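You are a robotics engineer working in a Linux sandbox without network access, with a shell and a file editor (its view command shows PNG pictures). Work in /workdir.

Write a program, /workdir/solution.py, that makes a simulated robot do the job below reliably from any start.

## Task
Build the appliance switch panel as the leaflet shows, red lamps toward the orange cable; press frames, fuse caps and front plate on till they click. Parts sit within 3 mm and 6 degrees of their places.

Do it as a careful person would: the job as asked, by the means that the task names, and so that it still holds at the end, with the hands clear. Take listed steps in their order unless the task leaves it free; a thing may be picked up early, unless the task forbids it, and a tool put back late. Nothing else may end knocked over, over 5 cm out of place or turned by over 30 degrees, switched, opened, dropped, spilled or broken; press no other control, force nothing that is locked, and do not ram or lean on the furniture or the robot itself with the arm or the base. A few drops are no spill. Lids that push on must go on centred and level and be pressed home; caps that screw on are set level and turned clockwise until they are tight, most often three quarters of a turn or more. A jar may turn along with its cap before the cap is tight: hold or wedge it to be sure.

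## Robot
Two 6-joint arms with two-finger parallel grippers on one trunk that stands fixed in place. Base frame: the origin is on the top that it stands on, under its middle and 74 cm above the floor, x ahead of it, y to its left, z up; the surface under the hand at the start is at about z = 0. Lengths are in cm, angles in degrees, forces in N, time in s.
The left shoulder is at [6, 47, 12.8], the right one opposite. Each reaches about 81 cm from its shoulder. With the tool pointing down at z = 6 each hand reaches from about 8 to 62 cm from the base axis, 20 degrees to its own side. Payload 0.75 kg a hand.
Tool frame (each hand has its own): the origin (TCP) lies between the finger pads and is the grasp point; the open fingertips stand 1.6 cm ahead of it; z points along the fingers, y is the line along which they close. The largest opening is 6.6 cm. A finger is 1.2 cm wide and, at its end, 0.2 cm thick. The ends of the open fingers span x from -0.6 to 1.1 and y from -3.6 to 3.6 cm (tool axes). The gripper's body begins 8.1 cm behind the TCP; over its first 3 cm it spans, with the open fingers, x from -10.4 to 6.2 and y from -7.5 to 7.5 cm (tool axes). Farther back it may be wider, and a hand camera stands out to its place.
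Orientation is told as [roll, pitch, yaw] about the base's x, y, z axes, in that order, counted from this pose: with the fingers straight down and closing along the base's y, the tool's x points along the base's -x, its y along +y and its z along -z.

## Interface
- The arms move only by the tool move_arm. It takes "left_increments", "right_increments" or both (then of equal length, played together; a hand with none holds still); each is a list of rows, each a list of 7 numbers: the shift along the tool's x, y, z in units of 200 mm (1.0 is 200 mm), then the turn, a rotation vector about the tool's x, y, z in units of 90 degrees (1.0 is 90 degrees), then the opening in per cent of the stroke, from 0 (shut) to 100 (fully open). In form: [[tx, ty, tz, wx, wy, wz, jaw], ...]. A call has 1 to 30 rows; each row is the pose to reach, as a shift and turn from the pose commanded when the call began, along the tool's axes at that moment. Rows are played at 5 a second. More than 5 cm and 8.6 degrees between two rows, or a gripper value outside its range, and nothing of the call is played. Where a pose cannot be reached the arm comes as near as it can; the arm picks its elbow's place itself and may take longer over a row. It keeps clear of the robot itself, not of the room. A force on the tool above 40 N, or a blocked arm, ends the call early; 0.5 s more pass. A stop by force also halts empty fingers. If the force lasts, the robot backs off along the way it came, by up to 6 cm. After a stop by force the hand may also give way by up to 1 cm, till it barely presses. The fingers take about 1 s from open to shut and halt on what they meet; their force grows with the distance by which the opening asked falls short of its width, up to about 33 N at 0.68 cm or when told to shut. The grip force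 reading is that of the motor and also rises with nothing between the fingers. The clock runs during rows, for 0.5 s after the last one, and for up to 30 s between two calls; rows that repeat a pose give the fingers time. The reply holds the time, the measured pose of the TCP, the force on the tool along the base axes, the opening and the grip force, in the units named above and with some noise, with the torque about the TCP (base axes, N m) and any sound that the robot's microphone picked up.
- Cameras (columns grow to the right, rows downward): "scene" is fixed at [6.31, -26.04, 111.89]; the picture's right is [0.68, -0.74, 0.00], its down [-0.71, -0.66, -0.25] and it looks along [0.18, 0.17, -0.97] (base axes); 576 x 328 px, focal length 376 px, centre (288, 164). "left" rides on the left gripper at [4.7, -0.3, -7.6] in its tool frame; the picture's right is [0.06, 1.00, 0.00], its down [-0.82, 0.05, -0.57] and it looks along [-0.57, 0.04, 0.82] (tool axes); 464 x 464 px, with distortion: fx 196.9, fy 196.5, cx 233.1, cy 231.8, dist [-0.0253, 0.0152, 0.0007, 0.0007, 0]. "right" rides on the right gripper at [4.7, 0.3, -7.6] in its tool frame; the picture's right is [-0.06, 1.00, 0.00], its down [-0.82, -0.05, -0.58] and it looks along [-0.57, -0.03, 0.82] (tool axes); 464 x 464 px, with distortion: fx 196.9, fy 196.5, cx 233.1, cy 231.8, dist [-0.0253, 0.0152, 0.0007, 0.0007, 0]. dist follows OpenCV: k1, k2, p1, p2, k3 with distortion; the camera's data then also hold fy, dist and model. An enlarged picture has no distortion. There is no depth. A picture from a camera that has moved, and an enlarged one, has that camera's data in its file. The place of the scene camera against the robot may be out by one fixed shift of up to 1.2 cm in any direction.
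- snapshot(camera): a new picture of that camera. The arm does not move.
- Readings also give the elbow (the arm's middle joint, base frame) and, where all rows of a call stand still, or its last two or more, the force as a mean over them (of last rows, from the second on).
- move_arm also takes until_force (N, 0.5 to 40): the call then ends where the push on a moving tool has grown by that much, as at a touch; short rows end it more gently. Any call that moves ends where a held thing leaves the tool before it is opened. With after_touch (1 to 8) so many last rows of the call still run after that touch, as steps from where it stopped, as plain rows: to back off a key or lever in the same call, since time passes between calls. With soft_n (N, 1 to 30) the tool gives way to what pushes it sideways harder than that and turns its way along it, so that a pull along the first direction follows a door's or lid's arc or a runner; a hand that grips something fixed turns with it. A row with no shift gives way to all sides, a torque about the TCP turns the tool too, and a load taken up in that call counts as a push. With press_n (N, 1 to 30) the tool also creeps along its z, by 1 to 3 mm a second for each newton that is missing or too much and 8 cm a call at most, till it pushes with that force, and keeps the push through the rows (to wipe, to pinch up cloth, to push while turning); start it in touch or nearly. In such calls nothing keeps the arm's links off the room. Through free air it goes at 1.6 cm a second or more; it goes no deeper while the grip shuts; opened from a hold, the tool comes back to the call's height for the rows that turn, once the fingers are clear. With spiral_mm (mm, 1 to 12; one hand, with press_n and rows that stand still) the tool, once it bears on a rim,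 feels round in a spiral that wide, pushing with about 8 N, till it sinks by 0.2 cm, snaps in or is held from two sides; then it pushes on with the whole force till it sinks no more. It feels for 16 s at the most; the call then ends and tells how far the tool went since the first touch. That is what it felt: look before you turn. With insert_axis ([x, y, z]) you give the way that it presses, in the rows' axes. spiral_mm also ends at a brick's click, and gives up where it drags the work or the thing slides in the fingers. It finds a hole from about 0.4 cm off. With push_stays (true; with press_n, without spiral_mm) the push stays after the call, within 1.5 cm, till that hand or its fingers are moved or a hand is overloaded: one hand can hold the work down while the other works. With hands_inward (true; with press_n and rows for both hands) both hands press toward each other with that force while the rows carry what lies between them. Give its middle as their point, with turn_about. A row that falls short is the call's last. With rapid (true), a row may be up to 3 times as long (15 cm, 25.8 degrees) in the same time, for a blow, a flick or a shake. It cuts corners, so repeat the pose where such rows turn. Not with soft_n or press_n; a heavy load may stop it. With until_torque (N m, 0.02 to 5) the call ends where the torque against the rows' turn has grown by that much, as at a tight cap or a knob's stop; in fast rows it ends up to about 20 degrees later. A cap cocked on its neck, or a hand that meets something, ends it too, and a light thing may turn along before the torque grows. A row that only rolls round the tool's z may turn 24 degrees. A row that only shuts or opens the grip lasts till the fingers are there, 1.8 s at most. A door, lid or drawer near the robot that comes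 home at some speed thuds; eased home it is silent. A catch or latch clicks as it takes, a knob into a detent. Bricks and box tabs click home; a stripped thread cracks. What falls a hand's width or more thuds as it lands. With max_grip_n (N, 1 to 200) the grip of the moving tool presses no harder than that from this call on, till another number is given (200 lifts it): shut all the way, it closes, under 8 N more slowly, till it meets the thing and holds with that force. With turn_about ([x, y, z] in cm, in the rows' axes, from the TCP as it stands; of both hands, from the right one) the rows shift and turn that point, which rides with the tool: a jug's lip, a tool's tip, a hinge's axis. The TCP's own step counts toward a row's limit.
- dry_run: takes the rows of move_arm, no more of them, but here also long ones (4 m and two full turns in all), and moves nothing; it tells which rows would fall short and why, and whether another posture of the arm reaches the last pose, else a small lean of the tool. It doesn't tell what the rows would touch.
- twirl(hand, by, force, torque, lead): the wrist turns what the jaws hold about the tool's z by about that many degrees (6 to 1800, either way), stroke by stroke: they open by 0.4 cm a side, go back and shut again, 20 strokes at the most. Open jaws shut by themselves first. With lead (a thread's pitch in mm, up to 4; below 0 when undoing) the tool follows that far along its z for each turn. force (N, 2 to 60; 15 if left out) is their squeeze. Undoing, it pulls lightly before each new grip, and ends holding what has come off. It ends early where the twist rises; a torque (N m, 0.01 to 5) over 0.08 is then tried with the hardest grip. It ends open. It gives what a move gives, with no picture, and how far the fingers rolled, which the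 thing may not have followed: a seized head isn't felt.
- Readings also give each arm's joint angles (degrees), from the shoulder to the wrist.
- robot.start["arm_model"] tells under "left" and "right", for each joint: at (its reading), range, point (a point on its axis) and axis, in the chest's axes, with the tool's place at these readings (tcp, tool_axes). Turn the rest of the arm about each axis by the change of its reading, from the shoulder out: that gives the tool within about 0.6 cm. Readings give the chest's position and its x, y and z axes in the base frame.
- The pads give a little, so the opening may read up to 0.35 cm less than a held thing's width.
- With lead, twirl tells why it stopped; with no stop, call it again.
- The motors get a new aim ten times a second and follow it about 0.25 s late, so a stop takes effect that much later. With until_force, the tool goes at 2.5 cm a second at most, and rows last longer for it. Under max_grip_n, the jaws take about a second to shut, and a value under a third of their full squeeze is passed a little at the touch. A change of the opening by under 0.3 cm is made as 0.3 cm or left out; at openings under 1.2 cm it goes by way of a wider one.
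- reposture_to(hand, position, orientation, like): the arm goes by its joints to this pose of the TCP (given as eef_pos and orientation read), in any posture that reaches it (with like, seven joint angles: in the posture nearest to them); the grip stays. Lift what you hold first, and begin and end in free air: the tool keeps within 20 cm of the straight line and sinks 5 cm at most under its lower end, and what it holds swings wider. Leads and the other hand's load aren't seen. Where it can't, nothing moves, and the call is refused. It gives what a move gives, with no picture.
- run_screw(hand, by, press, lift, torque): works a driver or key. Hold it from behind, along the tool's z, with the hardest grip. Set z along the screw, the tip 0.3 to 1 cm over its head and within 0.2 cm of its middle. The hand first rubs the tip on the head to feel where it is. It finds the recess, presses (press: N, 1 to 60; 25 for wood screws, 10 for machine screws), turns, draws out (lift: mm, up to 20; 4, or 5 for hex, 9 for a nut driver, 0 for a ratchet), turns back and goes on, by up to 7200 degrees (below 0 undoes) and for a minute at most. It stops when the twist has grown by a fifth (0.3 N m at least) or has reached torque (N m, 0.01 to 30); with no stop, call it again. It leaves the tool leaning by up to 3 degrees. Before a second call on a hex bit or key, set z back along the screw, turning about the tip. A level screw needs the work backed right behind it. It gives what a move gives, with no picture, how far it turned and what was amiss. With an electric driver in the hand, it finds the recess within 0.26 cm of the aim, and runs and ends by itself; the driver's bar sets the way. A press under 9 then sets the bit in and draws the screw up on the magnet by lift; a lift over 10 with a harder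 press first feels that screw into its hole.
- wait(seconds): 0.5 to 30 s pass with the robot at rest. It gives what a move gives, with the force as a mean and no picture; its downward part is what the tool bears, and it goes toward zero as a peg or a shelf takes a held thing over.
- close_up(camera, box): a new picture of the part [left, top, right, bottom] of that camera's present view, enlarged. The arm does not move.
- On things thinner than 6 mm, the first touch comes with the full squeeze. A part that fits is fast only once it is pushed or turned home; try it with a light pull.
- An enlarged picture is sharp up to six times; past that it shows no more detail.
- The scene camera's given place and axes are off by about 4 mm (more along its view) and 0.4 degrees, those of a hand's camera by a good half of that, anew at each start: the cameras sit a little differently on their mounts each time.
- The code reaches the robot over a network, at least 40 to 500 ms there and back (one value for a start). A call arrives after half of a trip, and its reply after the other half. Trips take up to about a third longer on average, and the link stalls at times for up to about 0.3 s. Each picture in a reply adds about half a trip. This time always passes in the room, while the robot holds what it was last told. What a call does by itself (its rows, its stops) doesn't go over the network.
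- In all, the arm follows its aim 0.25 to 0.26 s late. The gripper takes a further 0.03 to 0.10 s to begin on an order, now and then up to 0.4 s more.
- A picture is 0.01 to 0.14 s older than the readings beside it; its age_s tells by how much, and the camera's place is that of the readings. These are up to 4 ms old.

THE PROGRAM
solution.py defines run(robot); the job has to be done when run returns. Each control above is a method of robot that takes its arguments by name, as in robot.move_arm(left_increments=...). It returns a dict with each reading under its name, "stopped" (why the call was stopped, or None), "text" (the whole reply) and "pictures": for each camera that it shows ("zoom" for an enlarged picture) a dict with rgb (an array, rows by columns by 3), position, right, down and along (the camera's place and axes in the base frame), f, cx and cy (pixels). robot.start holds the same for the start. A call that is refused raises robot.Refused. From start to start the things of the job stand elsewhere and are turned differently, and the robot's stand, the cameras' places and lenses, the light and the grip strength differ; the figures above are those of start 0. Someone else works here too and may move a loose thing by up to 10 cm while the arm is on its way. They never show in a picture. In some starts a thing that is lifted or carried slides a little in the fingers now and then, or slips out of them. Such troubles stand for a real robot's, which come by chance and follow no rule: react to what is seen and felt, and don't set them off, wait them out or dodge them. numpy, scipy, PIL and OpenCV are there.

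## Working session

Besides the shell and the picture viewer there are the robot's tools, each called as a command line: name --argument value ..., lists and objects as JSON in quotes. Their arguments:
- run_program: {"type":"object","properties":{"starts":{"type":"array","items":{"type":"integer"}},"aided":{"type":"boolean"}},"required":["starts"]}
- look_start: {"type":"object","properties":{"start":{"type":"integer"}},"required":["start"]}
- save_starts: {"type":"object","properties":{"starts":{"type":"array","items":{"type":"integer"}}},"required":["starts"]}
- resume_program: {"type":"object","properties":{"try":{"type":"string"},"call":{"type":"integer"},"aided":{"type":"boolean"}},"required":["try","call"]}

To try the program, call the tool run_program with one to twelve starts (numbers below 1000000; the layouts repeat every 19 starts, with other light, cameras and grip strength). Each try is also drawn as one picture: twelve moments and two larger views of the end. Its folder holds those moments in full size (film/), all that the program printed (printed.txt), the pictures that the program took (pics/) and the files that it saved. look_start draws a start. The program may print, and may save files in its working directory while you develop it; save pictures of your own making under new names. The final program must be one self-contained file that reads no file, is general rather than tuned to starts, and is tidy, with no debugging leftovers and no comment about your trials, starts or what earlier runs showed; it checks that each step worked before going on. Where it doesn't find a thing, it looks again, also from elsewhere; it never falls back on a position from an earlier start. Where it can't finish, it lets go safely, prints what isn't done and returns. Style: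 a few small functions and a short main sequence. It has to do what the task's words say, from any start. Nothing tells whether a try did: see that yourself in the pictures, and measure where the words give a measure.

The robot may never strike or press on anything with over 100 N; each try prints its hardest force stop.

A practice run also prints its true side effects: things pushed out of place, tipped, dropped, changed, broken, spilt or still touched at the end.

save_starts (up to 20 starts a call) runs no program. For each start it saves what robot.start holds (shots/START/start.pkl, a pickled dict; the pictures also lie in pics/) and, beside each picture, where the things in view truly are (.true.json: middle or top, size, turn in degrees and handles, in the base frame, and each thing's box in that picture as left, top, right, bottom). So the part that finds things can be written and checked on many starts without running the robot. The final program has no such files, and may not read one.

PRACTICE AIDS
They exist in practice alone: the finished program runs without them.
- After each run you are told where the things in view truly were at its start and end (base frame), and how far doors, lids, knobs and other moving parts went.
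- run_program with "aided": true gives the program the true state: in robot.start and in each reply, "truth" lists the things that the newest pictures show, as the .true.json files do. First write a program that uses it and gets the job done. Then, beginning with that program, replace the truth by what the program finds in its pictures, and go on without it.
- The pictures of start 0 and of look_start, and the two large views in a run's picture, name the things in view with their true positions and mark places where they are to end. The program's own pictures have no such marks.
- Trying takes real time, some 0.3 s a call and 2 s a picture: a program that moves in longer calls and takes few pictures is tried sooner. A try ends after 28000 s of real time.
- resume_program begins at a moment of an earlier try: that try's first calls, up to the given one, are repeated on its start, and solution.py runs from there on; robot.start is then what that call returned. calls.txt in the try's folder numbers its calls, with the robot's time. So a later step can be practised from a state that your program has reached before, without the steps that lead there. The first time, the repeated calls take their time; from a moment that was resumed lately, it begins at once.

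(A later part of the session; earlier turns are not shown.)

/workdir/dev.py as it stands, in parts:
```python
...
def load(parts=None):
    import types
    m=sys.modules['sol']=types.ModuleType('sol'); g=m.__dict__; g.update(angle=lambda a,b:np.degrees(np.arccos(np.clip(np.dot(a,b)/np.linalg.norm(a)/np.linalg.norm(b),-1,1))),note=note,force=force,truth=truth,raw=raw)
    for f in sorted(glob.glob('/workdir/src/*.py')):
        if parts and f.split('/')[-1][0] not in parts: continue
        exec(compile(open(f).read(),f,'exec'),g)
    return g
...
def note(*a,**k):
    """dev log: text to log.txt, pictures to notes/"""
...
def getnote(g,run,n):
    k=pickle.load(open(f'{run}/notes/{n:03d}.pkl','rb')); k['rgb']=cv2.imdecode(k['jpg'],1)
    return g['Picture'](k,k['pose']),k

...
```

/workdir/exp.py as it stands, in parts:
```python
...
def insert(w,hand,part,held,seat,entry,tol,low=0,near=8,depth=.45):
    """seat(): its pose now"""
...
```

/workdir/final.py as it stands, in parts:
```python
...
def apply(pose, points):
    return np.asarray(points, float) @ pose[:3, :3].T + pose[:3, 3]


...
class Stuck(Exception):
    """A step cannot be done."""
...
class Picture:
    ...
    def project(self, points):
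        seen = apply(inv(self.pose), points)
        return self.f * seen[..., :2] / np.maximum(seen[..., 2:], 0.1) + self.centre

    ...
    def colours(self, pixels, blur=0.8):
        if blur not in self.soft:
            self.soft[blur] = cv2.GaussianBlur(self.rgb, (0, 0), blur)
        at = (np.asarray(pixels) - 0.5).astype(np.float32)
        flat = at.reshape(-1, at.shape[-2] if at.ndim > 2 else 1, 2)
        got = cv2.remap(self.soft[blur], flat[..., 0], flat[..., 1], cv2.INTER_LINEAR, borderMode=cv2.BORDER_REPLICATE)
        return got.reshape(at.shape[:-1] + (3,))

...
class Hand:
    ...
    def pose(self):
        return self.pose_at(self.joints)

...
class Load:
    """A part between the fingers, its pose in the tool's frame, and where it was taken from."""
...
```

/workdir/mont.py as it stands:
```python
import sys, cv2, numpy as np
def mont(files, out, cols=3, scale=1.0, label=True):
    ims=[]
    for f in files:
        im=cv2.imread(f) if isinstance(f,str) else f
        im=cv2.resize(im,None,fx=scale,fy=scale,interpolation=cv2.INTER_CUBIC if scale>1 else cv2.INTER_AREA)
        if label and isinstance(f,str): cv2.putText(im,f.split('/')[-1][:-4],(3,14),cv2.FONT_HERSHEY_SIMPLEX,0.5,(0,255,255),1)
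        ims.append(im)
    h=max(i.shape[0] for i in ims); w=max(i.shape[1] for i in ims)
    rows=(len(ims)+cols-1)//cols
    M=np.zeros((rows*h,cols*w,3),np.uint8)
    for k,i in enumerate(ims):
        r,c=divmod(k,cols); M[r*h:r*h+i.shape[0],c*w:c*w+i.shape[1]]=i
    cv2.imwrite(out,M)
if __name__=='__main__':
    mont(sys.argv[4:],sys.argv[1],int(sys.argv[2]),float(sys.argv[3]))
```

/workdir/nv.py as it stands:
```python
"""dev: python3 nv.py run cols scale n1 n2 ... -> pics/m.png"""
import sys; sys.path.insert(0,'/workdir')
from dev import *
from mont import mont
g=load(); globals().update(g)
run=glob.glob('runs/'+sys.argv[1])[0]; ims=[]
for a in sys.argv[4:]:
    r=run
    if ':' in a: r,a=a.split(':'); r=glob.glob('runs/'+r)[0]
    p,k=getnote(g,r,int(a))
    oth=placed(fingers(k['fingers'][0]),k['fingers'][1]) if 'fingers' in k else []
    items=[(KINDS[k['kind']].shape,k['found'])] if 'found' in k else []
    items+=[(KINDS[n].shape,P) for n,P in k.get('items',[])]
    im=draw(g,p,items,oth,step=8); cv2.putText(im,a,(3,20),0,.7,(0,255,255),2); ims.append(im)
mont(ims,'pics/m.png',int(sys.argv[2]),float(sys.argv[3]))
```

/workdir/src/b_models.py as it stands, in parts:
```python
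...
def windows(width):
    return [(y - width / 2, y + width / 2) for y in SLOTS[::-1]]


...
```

View /workdir/pics/m.png

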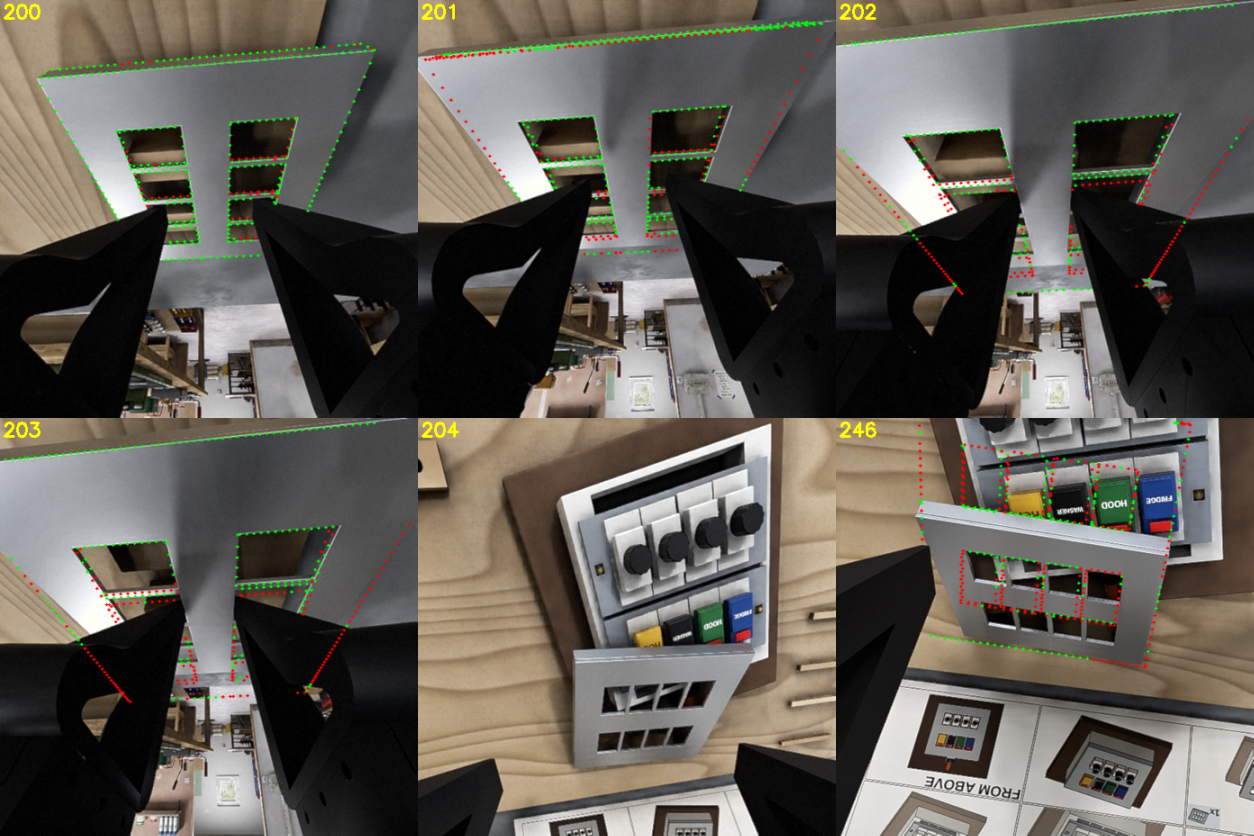

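```bash
cd /workdir && cat > /tmp/q.py <<'E'
import sys; sys.path.insert(0,'/workdir')
from dev import *
from mont import mont
g=load(); globals().update(g)
_,k=getnote(g,'runs/030_start51',200); P=k['found']; print(P)
ims=[]
for n in (211,213,217,207):
    p,k=getnote(g,'runs/030_start51',n)
    # rectify at the underside of the sheet
    t=np.linspace(-9,9,540); X,Y=np.meshgrid(t,t)
    pts=np.dstack([X,Y,np.full_like(X,1.0)])
    im=(p.colours(p.project(apply(P,pts)))[:,:,::-1]*255).clip(0,255).astype(np.uint8).copy()
    f=lambda v:int((v+9)*30)
    for x0,x1 in ((-4.7,-1.3),(1.3,4.7)):
        for y0,y1 in windows(2.2): cv2.rectangle(im,(f(x0),f(y0)),(f(x1),f(y1)),(0,255,0),1)
    cv2.rectangle(im,(f(-7.3),f(-7.3)),(f(7.3),f(7.3)),(0,255,0),1)
    ims.append(im)
mont(ims,'pics/m.png',2,1)
E
python3 /tmp/q.py
```

```text
[[  1.     0.    -0.    45.25]
 [ -0.     1.     0.   -32.74]
 [  0.    -0.     1.     3.18]
 [  0.     0.     0.     1.  ]]
```

View /workdir/pics/m.png

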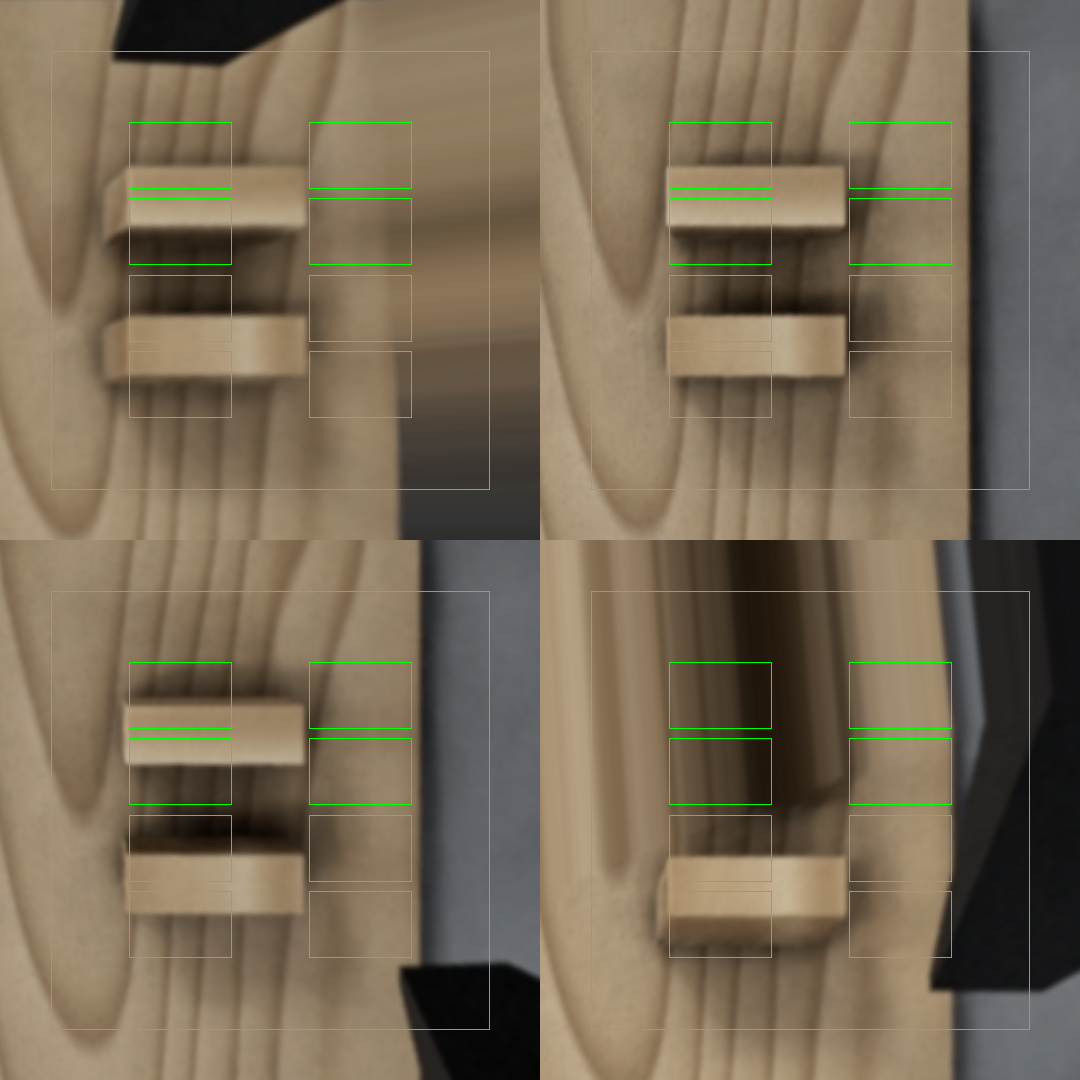

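```bash
cd /workdir && grep -n -B32 -A22 "stops so far" runs/030_start56/log.txt | cut -c1-200 | head -80
```

```text
319-saved s14 at call 517 t 774.2 cpu 66
320-PLAN cap at x -3, y 3.81 in the box [ 27.02 -24.07   2.04] right 0 1.56 0.82 True [-3.    3.81  2.08]
321-recognise cap [ 26.92 -24.12   1.94] 0 2 0.69 0.69 #165
322-recognise cap [ 26.94 -24.13   1.98] 1 -1 0.66 0.66 #166
323-shut 1.46 [-0.05  0.06 -0.09]
324-held 0.34 [ 0.   -0.05 -0.    0.03  0.13  0.  ] 0.34 [ 0.   -0.05 -0.    0.03  0.13  0.  ]  #167
325-held 0.61 [ 0.   -0.   -0.02 -0.03  1.48 -0.  ] 0.61 [ 0.   -0.   -0.02 -0.03  1.48 -0.  ]  #168
326-held 0.48 [ 0.   -0.   -0.01 -0.11  0.43 -0.01] 0.48 [ 0.   -0.   -0.01 -0.11  0.43 -0.01]  #169
327-panel [np.float64(0.61), np.float64(0.61)] 1664 [-0.04  0.05  0.   -0.12  0.01 -0.32] #170
328-over [ 0.    0.01  1.7  -0.15 -0.24 -0.24] [3.4 4.9 1. ]
329-peck [ 0.01 -0.04  0.69] [-0.6 -2.8  1.1]
330-down [0.08 0.08 0.22] [4.5 7.5 2.5]
331-panel [np.float64(0.64), np.float64(0.64)] 1785 [-0.   -0.02 -0.02 -0.03 -0.04  0.03] #171
332-seated cap 0.29 [ 0.11  0.1   0.04 -0.46 -0.45  0.76] 0.42 [ 0.2   0.27 -0.45 -1.42  0.13  0.78] AWAY #172
333-   truth [29.82 -5.27  9.62] []
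334-panel [np.float64(0.67), np.float64(0.67)] 1953 [ 0.04 -0.03 -0.    0.18  0.24  0.01] #173
335-seated cap 0.17 [-0.06 -0.1   0.   -0.25 -0.41  0.46] 0.38 [ 0.19  0.26 -0.31  0.31 -2.15  1.13] AWAY #174
336-   truth [29.87 -5.3   9.64] []
337-panel [np.float64(0.65), np.float64(0.65)] 1740 [ 0.02  0.02 -0.04 -0.14 -0.13  0.03] #175
338-seated cap 0.12 [ 0.02  0.19 -0.04 -0.4   0.07 -0.02] 0.43 [ 0.13  0.32 -0.09  0.11 -2.28 -1.37] AWAY #176
339-   truth [29.89 -5.28  9.59] []
340-touch [0.18 0.15 0.59] [-0.1 -0.9  7.9]
341-   press 6 [30.25 -5.22 10.96] [ 1.2  0.3 13.4] False
342-   press 9 [30.77 -5.82 10.39] [-0.2 -6.   9.9] False
343-   press 12 [30.79 -5.81 10.39] [ 2.8 -0.4 16. ] False
344-   press 15 [30.79 -5.81 10.38] [ 2.6  0.5 20.5] False
345-   press 18 [30.79 -5.81 10.37] [ 3.5  0.7 23. ] False
346-   press 21 [30.79 -5.81 10.36] [ 1.2 -4.3 22.6] False
347-   press 24 [30.8  -5.81 10.35] [ 3.2 -0.6 28.3] False
348-   press 27 [30.8  -5.81 10.35] [ 2.1 -2.6 28.1] False
349-   press 30 [30.8  -5.8  10.34] [ 4.2  2.3 37.3] False
350-   press 33 [30.79 -5.8  10.32] [ 2.5 -0.3 36.3] False
351:  [563] move_arm  847.6 | stops so far: 1, the hardest at 40 N / stopped in row 2 (right hand): the force on the tool passed its limit at 40 N (the readings are from after the stop); the commanded
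352-   press 36 [30.82 -5.85 10.47] [-1.2 -2.9  1.8] False
353-click False [0.14 0.21 0.37]
354-panel [np.float64(0.67), np.float64(0.67)] 1724 [-0.07  0.04  0.07 -0.04 -0.26 -0.05] #177
355-seated cap 0.74 [0.04 0.04 0.03 0.76 0.18 0.38] 0.78 [ 0.04  0.04  0.05  1.68 -0.29  1.93]  #178
356-   truth [29.81 -5.23  9.64] []
357-touch [-0.04 -0.02  0.11] [-0.5 -2.1  3. ]
358-   press 6 [29.75 -5.25 10.55] [-1.5 -2.6  9.7] False
359:  [573] move_arm  859.4 | heard: snap / stops so far: 1, the hardest at 40 N
360-   press 9 [29.74 -5.24 10.42] [ 0.1 -0.3 12.5] True
361-click True [-0.04  0.02 -0.02]
362-panel [np.float64(0.69), np.float64(0.69)] 1775 [ 0.01 -0.02 -0.01 -0.04  0.02 -0.09] #179
363-saved s15 at call 576 t 861.7 cpu 71
364-PLAN cap at x -3, y 1.27 in the box [ 26.7  -29.25   2.05] right 0 1.56 0.8 True [-3.    1.27  2.08]
365-recognise cap [ 26.92 -29.39   2.07] 1 12 0.72 0.72 #180
366-recognise cap [ 26.91 -29.4    2.07] 1 12 0.67 0.67 #181
367-shut 1.46 [-0.08  0.   -0.12]
368-held 0.44 [ 0.01 -0.04 -0.    0.01  0.16 -0.01] 0.44 [ 0.01 -0.04 -0.    0.01  0.16 -0.01]  #182
369-held 0.59 [ 0.   -0.   -0.01  0.03  0.99 -0.01] 0.59 [ 0.   -0.   -0.01  0.03  0.99 -0.01]  #183
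370-held 0.53 [-0.    0.   -0.   -0.01  0.11  0.01] 0.53 [-0.    0.   -0.   -0.01  0.11  0.01]  #184
371-panel [np.float64(0.61), np.float64(0.61)] 1628 [-0.   -0.03 -0.05 -0.01  0.06 -0.13] #185
372-over [ 0.06 -0.03  1.53  0.06 -0.16 -0.2 ] [ 2.8  5.7 -1.3]
373-peck [-0.05 -0.1   0.48] [-2.1 -4.9 -1.6]
374-down [0.01 0.14 0.35] [3.4 6.  2.3]
375:  [596] move_arm spiral 910.2 | the right tool went since the first touch: [0.12, 0.01, -0.31] / stops so far: 1, the hardest at 40 N
376-felt [0.17 0.21 0.04] [2.8 6.8 9.8]
377-held 0.61 [-0.   -0.   -0.01  0.04 -0.2  -0.06] 0.61 [-0.   -0.   -0.01  0.04 -0.2  -0.06]  #186
378-panel [np.float64(0.41), np.float64(0.66)] 1410 [ 0.05  0.23 -0.01 -0.07  0.08 -0.1 ] #187
379-seen [ 0.11 -0.03  0.06]
380-panel [np.float64(0.66), np.float64(0.67)] 1716 [ 0.03 -0.05  0.01  0.11 -0.05  0.04] #188
381-seated cap 0.57 [ 0.06  0.04 -0.01 -0.32  1.08 -0.19] 0.55 [ 0.19  0.1  -0.12  1.74 -3.19 -0.99]  #189
382-   truth [29.89 -7.62  9.59] []
383-touch [0.01 0.01 0.15] [-4.1 -5.5  3.5]
384-   press 6 [29.9  -7.6  10.56] [-1.6 -3.2 10.1] False
385-   press 9 [29.91 -7.58 10.54] [-2.  -2.7 15. ] False
386-   press 12 [29.92 -7.57 10.54] [ 0.7  3.4 19.6] False
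387-   press 15 [29.92 -7.56 10.52] [ 0.7  2.9 22.4] False
388:  [613] move_arm  930.1 | heard: snap / stops so far: 1, the hardest at 40 N
389-   press 18 [29.88 -7.61 10.42] [ 0.   3.3 23.7] True
390-click True [0.02 0.05 0.19]
391-panel [np.float64(0.68), np.float64(0.67)] 1759 [ 0.    0.03  0.01 -0.04 -0.1   0.08] #190
392-saved s16 at call 616 t 932.5 cpu 75
393-PLAN cap at x -3, y -1.27 in the box [ 26.65 -34.49   2.05] right 0 1.56 0.79 True [-3.   -1.27  2.08]
394-recognise cap [ 26.81 -34.63   2.11] 0 -6 0.69 0.69 #191
395-recognise cap [ 26.82 -34.65   2.06] 1 22 0.70 0.70 #192
396-shut 1.46 [ 0.04 -0.01 -0.09]
397-held 0.4 [-0.03 -0.04 -0.    0.02  0.04 -0.01] 0.4 [-0.03 -0.04 -0.    0.02  0.04 -0.01]  #193
398-held 0.56 [ 0.    0.   -0.02  0.08  1.29  0.04] 0.56 [ 0.    0.   -0.02  0.08  1.29  0.04]  #194
```

```bash
cd /workdir && python3 - <<'E'
import re,glob
import numpy as np
for f in sorted(glob.glob('runs/030*/log.txt')):
    plan='';prev=[]
    for l in open(f):
        if l.startswith('PLAN'): plan=l[5:40]
        if l.startswith('panel'):
            v=np.array(re.findall(r'\[([^\]]*)\]',l)[1].split(),float)
            if np.linalg.norm(v[:2])>0.35 or abs(v[5])>1.5: print(f[5:16],plan,v,'|',' / '.join(p.strip()[:60] for p in prev[-3:]))
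        prev.append(l)
E
```

```text
030_start51 fuse module at x -3, y 3.81 in the  [-0.1  -0.34  0.04 -0.08 -0.11  0.62] | [320] move_arm spiral 449.6 | the right tool went since the  / felt [-0.1  -0.36  0.08] [1.8 3.  1.1] / held 0.56 [-0.   -0.01  0.   -0.03  0.01 -0.09] 0.56 [-0.   
030_start52 black switch at x 3, y -1.27 in the [ 0.16 -0.37 -0.    0.05 -0.03 -0.44] | [251] move_arm spiral 349.5 | the left tool went since the f / felt [0.17 0.08 1.24] [ 2.9 -4.6  4. ] / held 0.41 [ 0.01 -0.04  0.63  0.06 -0.21  0.07] 0.41 [ 0.01 
030_start54 black switch at x 3, y -1.27 in the [-0.23  0.11 -0.02  0.1   0.03  1.82] | [249] move_arm spiral 422.8 | the left tool went since the f / felt [-0.23  0.33 -0.02] [-1.   2.   1.7] / held 0.49 [ 0.   -0.05  0.97  0.05 -0.23 -0.12] 0.49 [ 0.   
030_start55 green switch at x 3, y 1.27 in the  [ 0.1  -0.34 -0.01  0.18 -0.05  0.71] | [218] move_arm spiral 335.0 | the left tool went since the f / felt [ 0.09 -0.38  0.04] [ 1.2  0.4 13.5] / held 0.26 [ 0.    0.01  0.04 -0.36 -0.37  0.31] 0.26 [ 0.   
030_start58 black switch at x 3, y -1.27 in the [-0.07 -0.64 -0.15  0.1   0.06 -0.88] | [244] move_arm spiral 444.2 | the left tool went since the f / felt [-0.01 -0.16  1.28] [-2.2  2.6 -0.1] / held 0.45 [ 0.   -0.   -0.07  0.15  0.54  0.14] 0.45 [ 0.   
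030_start58 black switch at x 3, y -1.27 in the [ 0.02 -1.13  0.04 -0.06 -0.07 -0.71] | [256] move_arm spiral 475.5 | the left tool went since the f / felt [ 0.04 -0.58  1.65] [ 1.3 -4.7  6.7] / held 0.44 [ 0.   -0.   -0.    0.09 -0.06  0.12] 0.44 [ 0.   
030_start58 black switch at x 3, y -1.27 in the [-0.34 -0.6   0.01  0.06 -0.09  0.07] | [270] move_arm spiral 508.6 | the left tool went since the f / felt [-0.33  0.08  1.67] [ 3.1 -2.4  4.1] / held 0.46 [ 0.   -0.    0.01  0.06 -0.11 -0.19] 0.46 [ 0.   
```

```bash
cd /workdir && for r in 46 52 54 58; do echo == $r; awk '/PLAN black/{f=1} /PLAN yellow/{f=0} f' runs/030_start$r/log.txt | grep -v -e truth | sed 's/np.float64//g' | cut -c1-170 | head -34; done
```

```text
== 46
PLAN black switch at x 3, y -1.27 in the box [16.14 26.87  0.94] left 48 3.17 7.35 False [24.  20.   1.2]
recognise black switch [16.15 27.22  1.14] 86 -102 0.63 0.63 #70
recognise black switch [16.18 27.16  1.15] 87 -102 0.53 0.53 #71
shut 3.08 [-0.06 -0.34 -0.  ]
held 0.47 [-0.26 -0.01 -0.    0.52 -0.28 -0.22] 0.47 [-0.26 -0.01 -0.    0.52 -0.28 -0.22]  #72
held 0.52 [-0.   -0.   -0.    0.05 -0.02 -0.11] 0.52 [-0.   -0.   -0.    0.05 -0.02 -0.11]  #73
held 0.57 [ 0.   -0.    0.02 -0.54  0.07  0.02] 0.57 [ 0.   -0.    0.02 -0.54  0.07  0.02]  #74
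PLAN black switch at x 3, y -1.27 in the box [24.   20.    3.04] left 12 3.17 1.37 True [ 3.   -1.27 -1.55]
recognise black switch [24.04 20.08  3.1 ] 1 119 0.73 0.73 #75
recognise black switch [24.04 20.09  3.05] 2 119 0.71 0.71 #76
shut 3.08 [-0.08  0.06 -0.1 ]
held 0.45 [-0.01  0.    0.    0.05 -0.3  -0.2 ] 0.45 [-0.01  0.    0.    0.05 -0.3  -0.2 ]  #77
held 0.55 [ 0.    0.01 -0.05 -0.19 -2.34 -0.08] 0.55 [ 0.    0.01 -0.05 -0.19 -2.34 -0.08]  #78
held 0.54 [ 0.01 -0.01 -0.03  0.58 -0.19 -0.01] 0.54 [ 0.01 -0.01 -0.03  0.58 -0.19 -0.01]  #79
panel [(0.54), (0.54)] 1329 [ 0.02  0.02 -0.03 -0.17  0.07  0.04] #80
over [ 0.01  0.06  2.48  0.07  0.01 -0.09] [-0.1  0.8 -2.9]
peck [ 0.06 -0.26  2.15] [-4.4  4.9  4.5]
  [245] move_arm spiral 344.0 | the left tool went since the first touch: [-0.08, 0.4, -1.73] / stopped in row 5 (left hand): it sank and bears again, or is held from two
felt [-0.03  0.11  0.45] [ 0.9 -1.6  0.2]
held 0.49 [ 0.01 -0.   -0.    0.31 -0.27  0.14] 0.49 [ 0.01 -0.   -0.    0.31 -0.27  0.14]  #81
panel [(0.56), (0.56)] 1317 [ 0.01  0.02  0.01  0.04 -0.08  0.17] #82
seen [-0.02  0.08  0.44]
held 0.54 [ 0.01  0.01 -0.06 -0.04  0.07 -0.11] 0.54 [ 0.01  0.01 -0.06 -0.04  0.07 -0.11]  #83
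panel [(0.55), (0.55)] 1292 [ 0.05 -0.14  0.01 -0.27  0.03  0.05] #84
over [-0.06 -0.02  2.39  0.11  0.09 -0.23] [ 2.6 -5.1 -0.5]
peck [ 0.03 -0.09  2.16] [-4.6  6.6  6.1]
  [260] move_arm spiral 364.9 | the left tool went since the first touch: [-0.06, 0.27, -1.72] / stopped in row 5 (left hand): it sank and bears again, or is held from tw
felt [-0.01  0.14  0.45] [-0.3 -0.6  2.1]
held 0.47 [ 0.   -0.01  0.04  0.26 -0.15 -0.1 ] 0.47 [ 0.   -0.01  0.04  0.26 -0.15 -0.1 ]  #85
panel [(0.56), (0.56)] 1332 [ 0.01  0.08 -0.04  0.26 -0.03 -0.14] #86
seen [-0.    0.07  0.46]
held 0.51 [ 0.01  0.01 -0.07 -0.29  0.09 -0.03] 0.51 [ 0.01  0.01 -0.07 -0.29  0.09 -0.03]  #87
panel [(0.54), (0.54)] 1351 [-0.02 -0.03  0.03 -0.02  0.08 -0.01] #88
over [-0.03  0.06  2.4   0.24  0.14  0.03] [ 2.2 -2.9 -1.7]
== 52
PLAN black switch at x 3, y -1.27 in the box [28.75 24.53  3.  ] left 12 3.17 1.39 True [ 3.   -1.27 -1.55]
recognise black switch [28.62 24.5   3.15] 0 -116 0.85 0.85 #71
recognise black switch [28.64 24.48  3.13] 2 -116 0.78 0.78 #72
shut 3.08 [ 0.   -0.02  0.21]
held 0.54 [ 0.05  0.02  0.    0.08 -0.48 -0.05] 0.54 [ 0.05  0.02  0.    0.08 -0.48 -0.05]  #73
held 0.67 [ 0.01 -0.   -0.01  0.07 -1.25 -0.02] 0.67 [ 0.01 -0.   -0.01  0.07 -1.25 -0.02]  #74
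held 0.6 [ 0.    0.01 -0.    0.04 -0.13  0.02] 0.6 [ 0.    0.01 -0.    0.04 -0.13  0.02]  #75
panel [(0.53), (0.53)] 1357 [-0.01  0.01  0.02  0.03  0.14  0.01] #76
over [ 0.01  0.04  2.34  0.23  0.25 -0.03] [ 3.4 -4.4  0.6]
peck [ 0.03 -0.04  2.12] [-5.9  8.5 10.6]
  [223] move_arm spiral 304.5 | the left tool went since the first touch: [-0.01, 0.15, -1.66] / stopped in row 5 (left hand): it sank and bears again, or is held from tw
felt [-0.09  0.13  0.46] [-1.   2.  -0.7]
held 0.59 [ 0.   -0.   -0.    0.29 -0.04 -0.09] 0.59 [ 0.   -0.   -0.    0.29 -0.04 -0.09]  #77
panel [(0.54), (0.55)] 1373 [ 0.   -0.   -0.04  0.08  0.04  0.01] #78
seen [-0.08  0.13  0.51]
held 0.62 [ 0.01  0.   -0.04  0.35  0.11  0.02] 0.62 [ 0.01  0.   -0.04  0.35  0.11  0.02]  #79
panel [(0.56), (0.55)] 1300 [-0.06  0.    0.02 -0.11 -0.02 -0.  ] #80
over [-0.05 -0.01  2.39  0.46 -0.01 -0.03] [-2.4  2.5 -0.1]
peck [ 0.06 -0.08  2.17] [-3.2  4.5  6.9]
  [237] move_arm spiral 326.1 | the left tool went since the first touch: [-0.16, 0.25, -1.18] / stopped in row 5 (left hand): it sank and bears again, or is held from tw
felt [-0.03  0.16  1.03] [-0.1  1.   0. ]
held 0.42 [ 0.   -0.05  0.57 -0.    0.21  0.11] 0.42 [ 0.   -0.05  0.57 -0.    0.21  0.11]  #81
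panel [(0.55), (0.55)] 1415 [-0.03 -0.17 -0.01 -0.01 -0.1   0.61] #82
seen [0.02 0.28 0.46]
held 0.47 [ 0.01  0.03 -0.4   0.54  0.45 -0.23] 0.47 [ 0.01  0.03 -0.4   0.54  0.45 -0.23]  #83
panel [(0.56), (0.56)] 1261 [-0.04  0.   -0.    0.07  0.06 -0.08] #84
over [ 0.04  0.    2.58  0.31 -0.6   0.03] [ 0.1 -0.2  1.3]
peck [ 0.11 -0.09  1.98] [-1.2  2.9  2. ]
  [251] move_arm spiral 349.5 | the left tool went since the first touch: [0.03, 0.17, -0.71] / stopped in row 5 (left hand): it sank and bears again, or is held from two
felt [0.17 0.08 1.24] [ 2.9 -4.6  4. ]
held 0.41 [ 0.01 -0.04  0.63  0.06 -0.21  0.07] 0.41 [ 0.01 -0.04  0.63  0.06 -0.21  0.07]  #85
panel [(0.34), (0.57)] 1429 [ 0.16 -0.37 -0.    0.05 -0.03 -0.44] #86
seen [0.04 0.47 0.61]
MISHAP it does not go in
== 54
PLAN black switch at x 3, y -1.27 in the box [15.76 10.09  1.64] left 30 3.17 6.32 False [24.  16.   1.2]
recognise black switch [15.59 10.02  1.24] 87 55 0.67 0.67 #72
recognise black switch [15.61 10.    1.23] 86 55 0.51 0.51 #73
shut 3.08 [-0.03 -0.09 -0.05]
held 0.44 [-0.05  0.02 -0.    0.2  -0.31 -0.11] 0.44 [-0.05  0.02 -0.    0.2  -0.31 -0.11]  #74
held 0.64 [-0.   -0.    0.02 -0.13 -0.07 -0.01] 0.64 [-0.   -0.    0.02 -0.13 -0.07 -0.01]  #75
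held 0.51 [-0.   -0.   -0.03  0.19 -1.32 -0.1 ] 0.51 [-0.   -0.   -0.03  0.19 -1.32 -0.1 ]  #76
PLAN black switch at x 3, y -1.27 in the box [24.   16.    3.04] left 12 3.17 1.36 True [ 3.   -1.27 -1.55]
recognise black switch [23.63 15.74  3.13] 1 120 0.72 0.72 #77
recognise black switch [23.6  15.71  3.09] 2 120 0.72 0.72 #78
shut 3.08 [ 0.03  0.13 -0.2 ]
held 0.37 [0.01 0.   0.   0.1  0.03 0.25] 0.56 [ 0.03  0.01 -0.07  0.02 -2.86  0.25] LOOSE #79
held 0.54 [ 0.   -0.    0.03  0.1   0.08 -0.25] 0.54 [ 0.   -0.    0.03  0.1   0.08 -0.25]  #80
held 0.51 [ 0.   -0.01  0.38  0.17  0.25 -0.09] 0.51 [ 0.   -0.01  0.38  0.17  0.25 -0.09]  #81
panel [(0.53), (0.53)] 1372 [ 0.03 -0.01  0.03  0.06 -0.02 -0.03] #82
over [-0.04  0.02  2.34  0.38  0.13  0.01] [-0.1  0.9 -4. ]
peck [ 0.   -0.03  1.96] [-3.8  4.8  4.1]
  [249] move_arm spiral 422.8 | the left tool went since the first touch: [-0.3, 0.46, -2.0] / stopped in row 5 (left hand): it sank and bears again, or is held from two 
felt [-0.23  0.33 -0.02] [-1.   2.   1.7]
held 0.49 [ 0.   -0.05  0.97  0.05 -0.23 -0.12] 0.49 [ 0.   -0.05  0.97  0.05 -0.23 -0.12]  #83
panel [(0.52), (0.51)] 1419 [-0.23  0.11 -0.02  0.1   0.03  1.82] #84
seen [ 0.    0.13 -0.97]
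panel [(0.55), (0.54)] 1496 [-0.01 -0.02 -0.   -0.05  0.02  0.02] #85
seated black switch 0.68 [-0.03  0.06 -0.01  0.68 -0.19 -0.83] 0.7 [-0.03  0.07 -0.01  1.01 -0.18 -0.85]  #86
saved s5 at call 257 t 430.1 cpu 35
== 58
PLAN black switch at x 3, y -1.27 in the box [22.64 17.09  3.19] left 12 3.17 1.5 True [ 3.   -1.27 -1.55]
recognise black switch [22.84 17.16  3.17] 0 64 0.74 0.74 #73
recognise black switch [22.9  17.19  3.18] 2 64 0.63 0.63 #74
shut 3.08 [ 0.03 -0.06  0.03]
held 0.38 [-0.02  0.03 -0.    0.13  0.1  -0.12] 0.55 [ 0.02  0.03 -0.07  0.37 -3.09 -0.07] LOOSE #75
held 0.53 [ 0.    0.01 -0.    0.14 -0.01  0.01] 0.53 [ 0.    0.01 -0.    0.14 -0.01  0.01]  #76
held 0.5 [ 0.   -0.02  0.22  0.36  0.06 -0.13] 0.5 [ 0.   -0.02  0.22  0.36  0.06 -0.13]  #77
panel [(0.5), (0.5)] 1380 [0.04 0.03 0.15 0.06 0.15 0.09] #78
over [ 0.02 -0.05  2.43  0.13  0.14  0.18] [-4.   4.5 -0.1]
peck [ 0.06 -0.08  1.97] [-3.9  4.8  4.1]
  [244] move_arm spiral 444.2 | the left tool went since the first touch: [-0.1, -0.08, -0.7] / stopped in row 5 (left hand): it sank and bears again, or is held from two
felt [-0.01 -0.16  1.28] [-2.2  2.6 -0.1]
held 0.45 [ 0.   -0.   -0.07  0.15  0.54  0.14] 0.45 [ 0.   -0.   -0.07  0.15  0.54  0.14]  #79
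panel [(0.26), (0.5)] 1387 [-0.07 -0.64 -0.15  0.1   0.06 -0.88] #80
seen [0.09 0.5  1.5 ]
held 0.49 [ 0.   -0.    0.05 -0.    0.08  0.37] 0.49 [ 0.   -0.    0.05 -0.    0.08  0.37]  #81
panel [(0.55), (0.54)] 1360 [-0.08  0.01 -0.02 -0.05 -0.01 -0.11] #82
over [-0.07 -0.01  2.55  0.16  0.13 -0.1 ] [-0.4  0.1  0.8]
peck [ 0.09 -0.1   2.04] [-1.6  3.8  6.4]
  [256] move_arm spiral 475.5 | the left tool went since the first touch: [-0.05, -0.38, -0.43]
felt [ 0.04 -0.58  1.65] [ 1.3 -4.7  6.7]
held 0.44 [ 0.   -0.   -0.    0.09 -0.06  0.12] 0.44 [ 0.   -0.   -0.    0.09 -0.06  0.12]  #83
panel [(0.26), (0.58)] 2428 [ 0.02 -1.13  0.04 -0.06 -0.07 -0.71] #84
seen [0.06 0.59 1.61]
held 0.45 [ 0.    0.   -0.01 -0.    0.06  0.03] 0.45 [ 0.    0.   -0.01 -0.    0.06  0.03]  #85
panel [(0.57), (0.57)] 1375 [-0.03  0.05 -0.04  0.03  0.   -0.07] #86
over [-0.   -0.05  2.54 -0.01 -0.08 -0.13] [-0.4  1.3  0.2]
peck [ 0.09 -0.14  2.  ] [-6.5 10.2  4.3]
  [270] move_arm spiral 508.6 | the left tool went since the first touch: [-0.5, 0.28, -0.33]
felt [-0.33  0.08  1.67] [ 3.1 -2.4  4.1]
held 0.46 [ 0.   -0.    0.01  0.06 -0.11 -0.19] 0.46 [ 0.   -0.    0.01  0.06 -0.11 -0.19]  #87
panel [(0.15), (0.52)] 1385 [-0.34 -0.6   0.01  0.06 -0.09  0.07] #88
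seen [0.03 0.67 1.64]
MISHAP it does not go in
```

```bash
cd /workdir && python3 nv.py 030_start46 4 0.7 79 80 81 82 030_start52:75 030_start52:76 030_start52:77 030_start52:81 030_start58:75 030_start58:77 030_start58:78 030_start58:79; python3 - <<'E'
import re,glob
import numpy as np
from collections import defaultdict
S=defaultdict(list)
for f in sorted(glob.glob('runs/02[4-8]*/log.txt')+glob.glob('runs/030*/log.txt')):
    plan=None
    for l in open(f):
        if l.startswith('PLAN'):
            m=re.match(r'PLAN (.*?) at x (\S+), y (\S+) in the box \[.*?\] (\w+) (\S+) (\S+)',l); plan=m and m.groups(); first=True; 
        if l.startswith('peck') and plan and first:
            v=np.array(re.findall(r'\[([^\]]*)\]',l)[0].split(),float); first=False
            entry={'frame':.92,'cap':1.35}.get(plan[0],1.63 if plan[0].endswith(' fuse') else 2.15)
            S[(plan[0],plan[3],plan[5],f[5:8]=='030')].append((v[2]<entry-.3,int(plan[4])))
for k in sorted(S): print(k,sum(a for a,b in S[k]),'/',len(S[k]),'fails at tilt',[b for a,b in S[k] if not a], 'all',sorted(set(b for a,b in S[k])))
E
```

```text
('black switch', 'left', '3.17', False) 12 / 19 fails at tilt [12, 12, -6, -12, 12, 0, 30] all [-12, -6, 0, 6, 12, 30]
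('black switch', 'left', '3.17', True) 4 / 10 fails at tilt [12, 12, 12, 12, 12, 12] all [-18, -12, 6, 12, 30]
('black switch', 'right', '3.17', False) 8 / 8 fails at tilt [] all [-12, -6, 0, 6]
('black switch', 'right', '3.17', True) 5 / 5 fails at tilt [] all [-6, 0, 6]
('blue switch', 'left', '3.17', False) 15 / 22 fails at tilt [0, 18, 6, 0, 0, 18, 6] all [-6, 0, 6, 18]
('blue switch', 'left', '3.17', True) 4 / 9 fails at tilt [0, 0, 0, 18, -6] all [-6, 0, 18]
('blue switch', 'right', '3.17', False) 4 / 6 fails at tilt [0, 0] all [-18, 0, 42]
('blue switch', 'right', '3.17', True) 3 / 3 fails at tilt [] all [0, 42]
('brown fuse', 'left', '0.6', False) 4 / 5 fails at tilt [-12] all [-12]
('brown fuse', 'left', '0.6', True) 1 / 1 fails at tilt [] all [-12]
('brown fuse', 'right', '0.6', False) 36 / 43 fails at tilt [-12, -12, -6, -12, -12, -18, -12] all [-18, -12, -6, 0]
('brown fuse', 'right', '0.6', True) 19 / 21 fails at tilt [-12, 0] all [-18, -12, -6, 0]
('brown fuse', 'right', '0.63', False) 8 / 8 fails at tilt [] all [-18, -12, -6, 0]
('cap', 'left', '1.56', False) 5 / 5 fails at tilt [] all [-18, -12]
('cap', 'left', '1.56', True) 1 / 1 fails at tilt [] all [-12]
('cap', 'right', '1.56', False) 95 / 99 fails at tilt [-12, -12, -12, -12] all [-18, -12, -6, 0]
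('cap', 'right', '1.56', True) 40 / 43 fails at tilt [-12, -12, -6] all [-18, -12, -6, 0]
('frame', 'left', '0.79', False) 23 / 28 fails at tilt [-18, 12, -12, 0, 12] all [-18, -12, 0, 12]
('frame', 'left', '0.79', True) 11 / 12 fails at tilt [-12] all [-18, -12, 0, 12]
('frame', 'left', '5.7', False) 24 / 28 fails at tilt [30, 30, 6, 30] all [0, 6, 24, 30]
('frame', 'left', '5.7', True) 10 / 12 fails at tilt [24, 30] all [0, 6, 24, 30]
('fuse module', 'right', '3.17', False) 77 / 112 fails at tilt [12, 6, 6, 0, 24, 0, -6, 6, 0, 24, -18, 6, 12, -6, 6, 12, 12, -6, 6, -6, 6, -6, 24, 18, 6, 24, 18, 12, 12, 6, -6, -6, 12, -6, 12] all [-18, -12, -6, 0, 6, 12, 18, 24]
('fuse module', 'right', '3.17', True) 34 / 44 fails at tilt [12, -6, 12, 0, 12, 18, 12, 6, 12, -6] all [-6, 0, 6, 12, 18, 24]
('green switch', 'left', '3.17', False) 18 / 23 fails at tilt [6, 6, -30, 0, -24] all [-30, -24, -6, 0, 6, 18, 24, 36]
('green switch', 'left', '3.17', True) 6 / 10 fails at tilt [6, 0, 18, -24] all [-24, -6, 0, 6, 18, 24]
('green switch', 'right', '3.17', False) 4 / 4 fails at tilt [] all [-18, -12, 0]
('green switch', 'right', '3.17', True) 2 / 2 fails at tilt [] all [-18, -12]
('red fuse', 'right', '0.6', False) 38 / 47 fails at tilt [0, -12, 0, -6, -12, 0, -12, -12, -18] all [-18, -12, -6, 0]
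('red fuse', 'right', '0.6', True) 21 / 22 fails at tilt [-18] all [-18, -12, -6, 0]
('red fuse', 'right', '0.63', False) 8 / 8 fails at tilt [] all [-12, -6, 0]
('yellow switch', 'left', '3.17', False) 9 / 14 fails at tilt [12, 6, 18, -18, 18] all [-18, -12, -6, 0, 6, 12, 18, 30]
('yellow switch', 'left', '3.17', True) 0 / 3 fails at tilt [6, -12, -18] all [-18, -12, 6]
('yellow switch', 'right', '3.17', False) 11 / 13 fails at tilt [6, 6] all [-12, 0, 6]
('yellow switch', 'right', '3.17', True) 7 / 8 fails at tilt [6] all [-6, 0, 6]
```

View /workdir/pics/m.png

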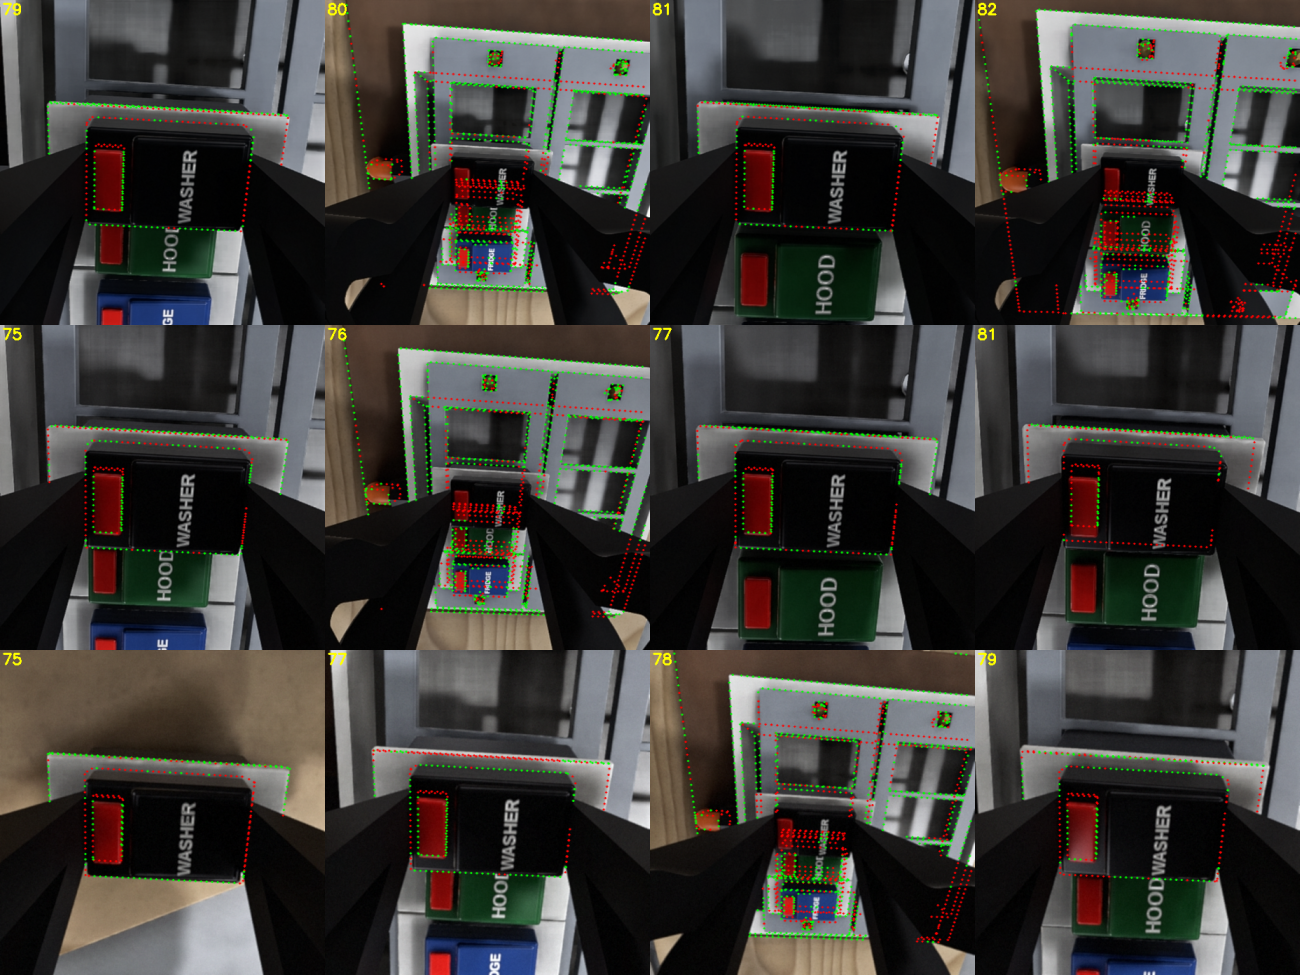

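```bash
cd /workdir && grep "saved s4" runs/030_start58/log.txt runs/030_start52/log.txt; echo 030_start58/s4.pkl > resume.txt
cat > hook.py <<'E'
_c=g['carry']; cnt=[0]
def carry2(world,seat):
    cnt[0]+=1
    if cnt[0]>1: raise Stuck('enough')
    return _c(world,seat)
g['carry']=carry2
_m=Load.measure
def measure(self,fresh=False):
    _m(self,fresh); P=self.hand.pose@self.pose; mid=apply(P,self.part.kind.middle)
    T=[t for t in self.hand.robot.truth or [] if 'washer' in t['name']]
    note('      belief',mid,'up',np.degrees(P[:2,2]),'truth',T)
Load.measure=measure
E
sed -i 's/XXXX//' hook.py
```

```text
runs/030_start58/log.txt:saved s4 at call 219 t 378.6 cpu 31
runs/030_start52/log.txt:saved s4 at call 202 t 269.2 cpu 31
```

resume_program --try "030_start58" --call 219 --aided true

```text
start 58: the program ran to its end; ended at 528 s after 70 calls; force stops 0; side effects: none; picture: runs/032_start58/film.png
truly, at the start (base frame, cm): fridge switch module middle [14.1, -5.8, 1.9], turned 131.0 degrees; fuse module middle [34.3, -14.0, 3.3], turned -86.0 degrees; hood switch module middle [24.8, 28.1, 3.1], turned -105.0 degrees; fuse module middle [33.6, -25.5, 3.3], turned -49.0 degrees; cartridge fuse middle [23.0, -22.3, 2.5], turned -90.0 degrees; washer switch module middle [22.9, 17.2, 3.1], turned -27.0 degrees; fuse module middle [44.0, -22.5, 3.3], turned 93.0 degrees; cartridge fuse middle [23.0, -18.7, 2.5], turned -90.0 degrees; hob switch module middle [29.4, 41.9, 3.1], turned 30.0 degrees; fuse module middle [33.5, -36.6, 3.3], turned -65.0 degrees; cartridge fuse middle [23.0, -25.9, 2.5], turned -90.0 degrees; grid frame middle [45.5, 22.0, 2.3], turned -90.0 degrees; grid frame middle [36.7, 22.0, 2.3], turned -90.0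 degrees; fuse cap middle [27.7, -14.0, 2.1], turned -90.0 degrees; fuse cap middle [27.7, -19.2, 2.1], turned -90.0 degrees; fuse cap middle [27.7, -24.4, 2.1], turned -90.0 degrees
truly, at the end (base frame, cm): fridge switch module middle [36.4, 4.6, 6.9], turned -90.0 degrees; fuse module middle [34.3, -14.0, 3.3], turned -86.0 degrees; cartridge fuse middle [23.0, -15.1, 2.5], turned -90.0 degrees; hood switch module middle [36.4, 2.1, 6.9], turned -90.0 degrees; fuse module middle [33.6, -25.5, 3.3], turned -49.0 degrees; cartridge fuse middle [23.0, -22.3, 2.5], turned -90.0 degrees; washer switch module middle [23.2, 17.0, 3.1], turned -27.0 degrees; fuse module middle [44.0, -22.5, 3.3], turned 93.0 degrees; cartridge fuse middle [23.0, -18.7, 2.5], turned -90.0 degrees; hob switch module middle [29.4, 41.9, 3.1], turned 30.0 degrees; fuse module middle [33.5, -36.6, 3.3], turned -65.0 degrees; cartridge fuse middle [23.0, -25.9, 2.5], turned -90.0 degrees; grid frame middle [30.4, 0.7, 6.9], turned -90.0 degrees; grid frame middle [36.4, 0.8, 6.9], turned 90.0 degrees; fuse cap middle [27.7, -14.0, 2.1], turned -90.0 degrees; fuse cap middle [27.7, -19.2, 2.1], turned -90.0 degrees
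```

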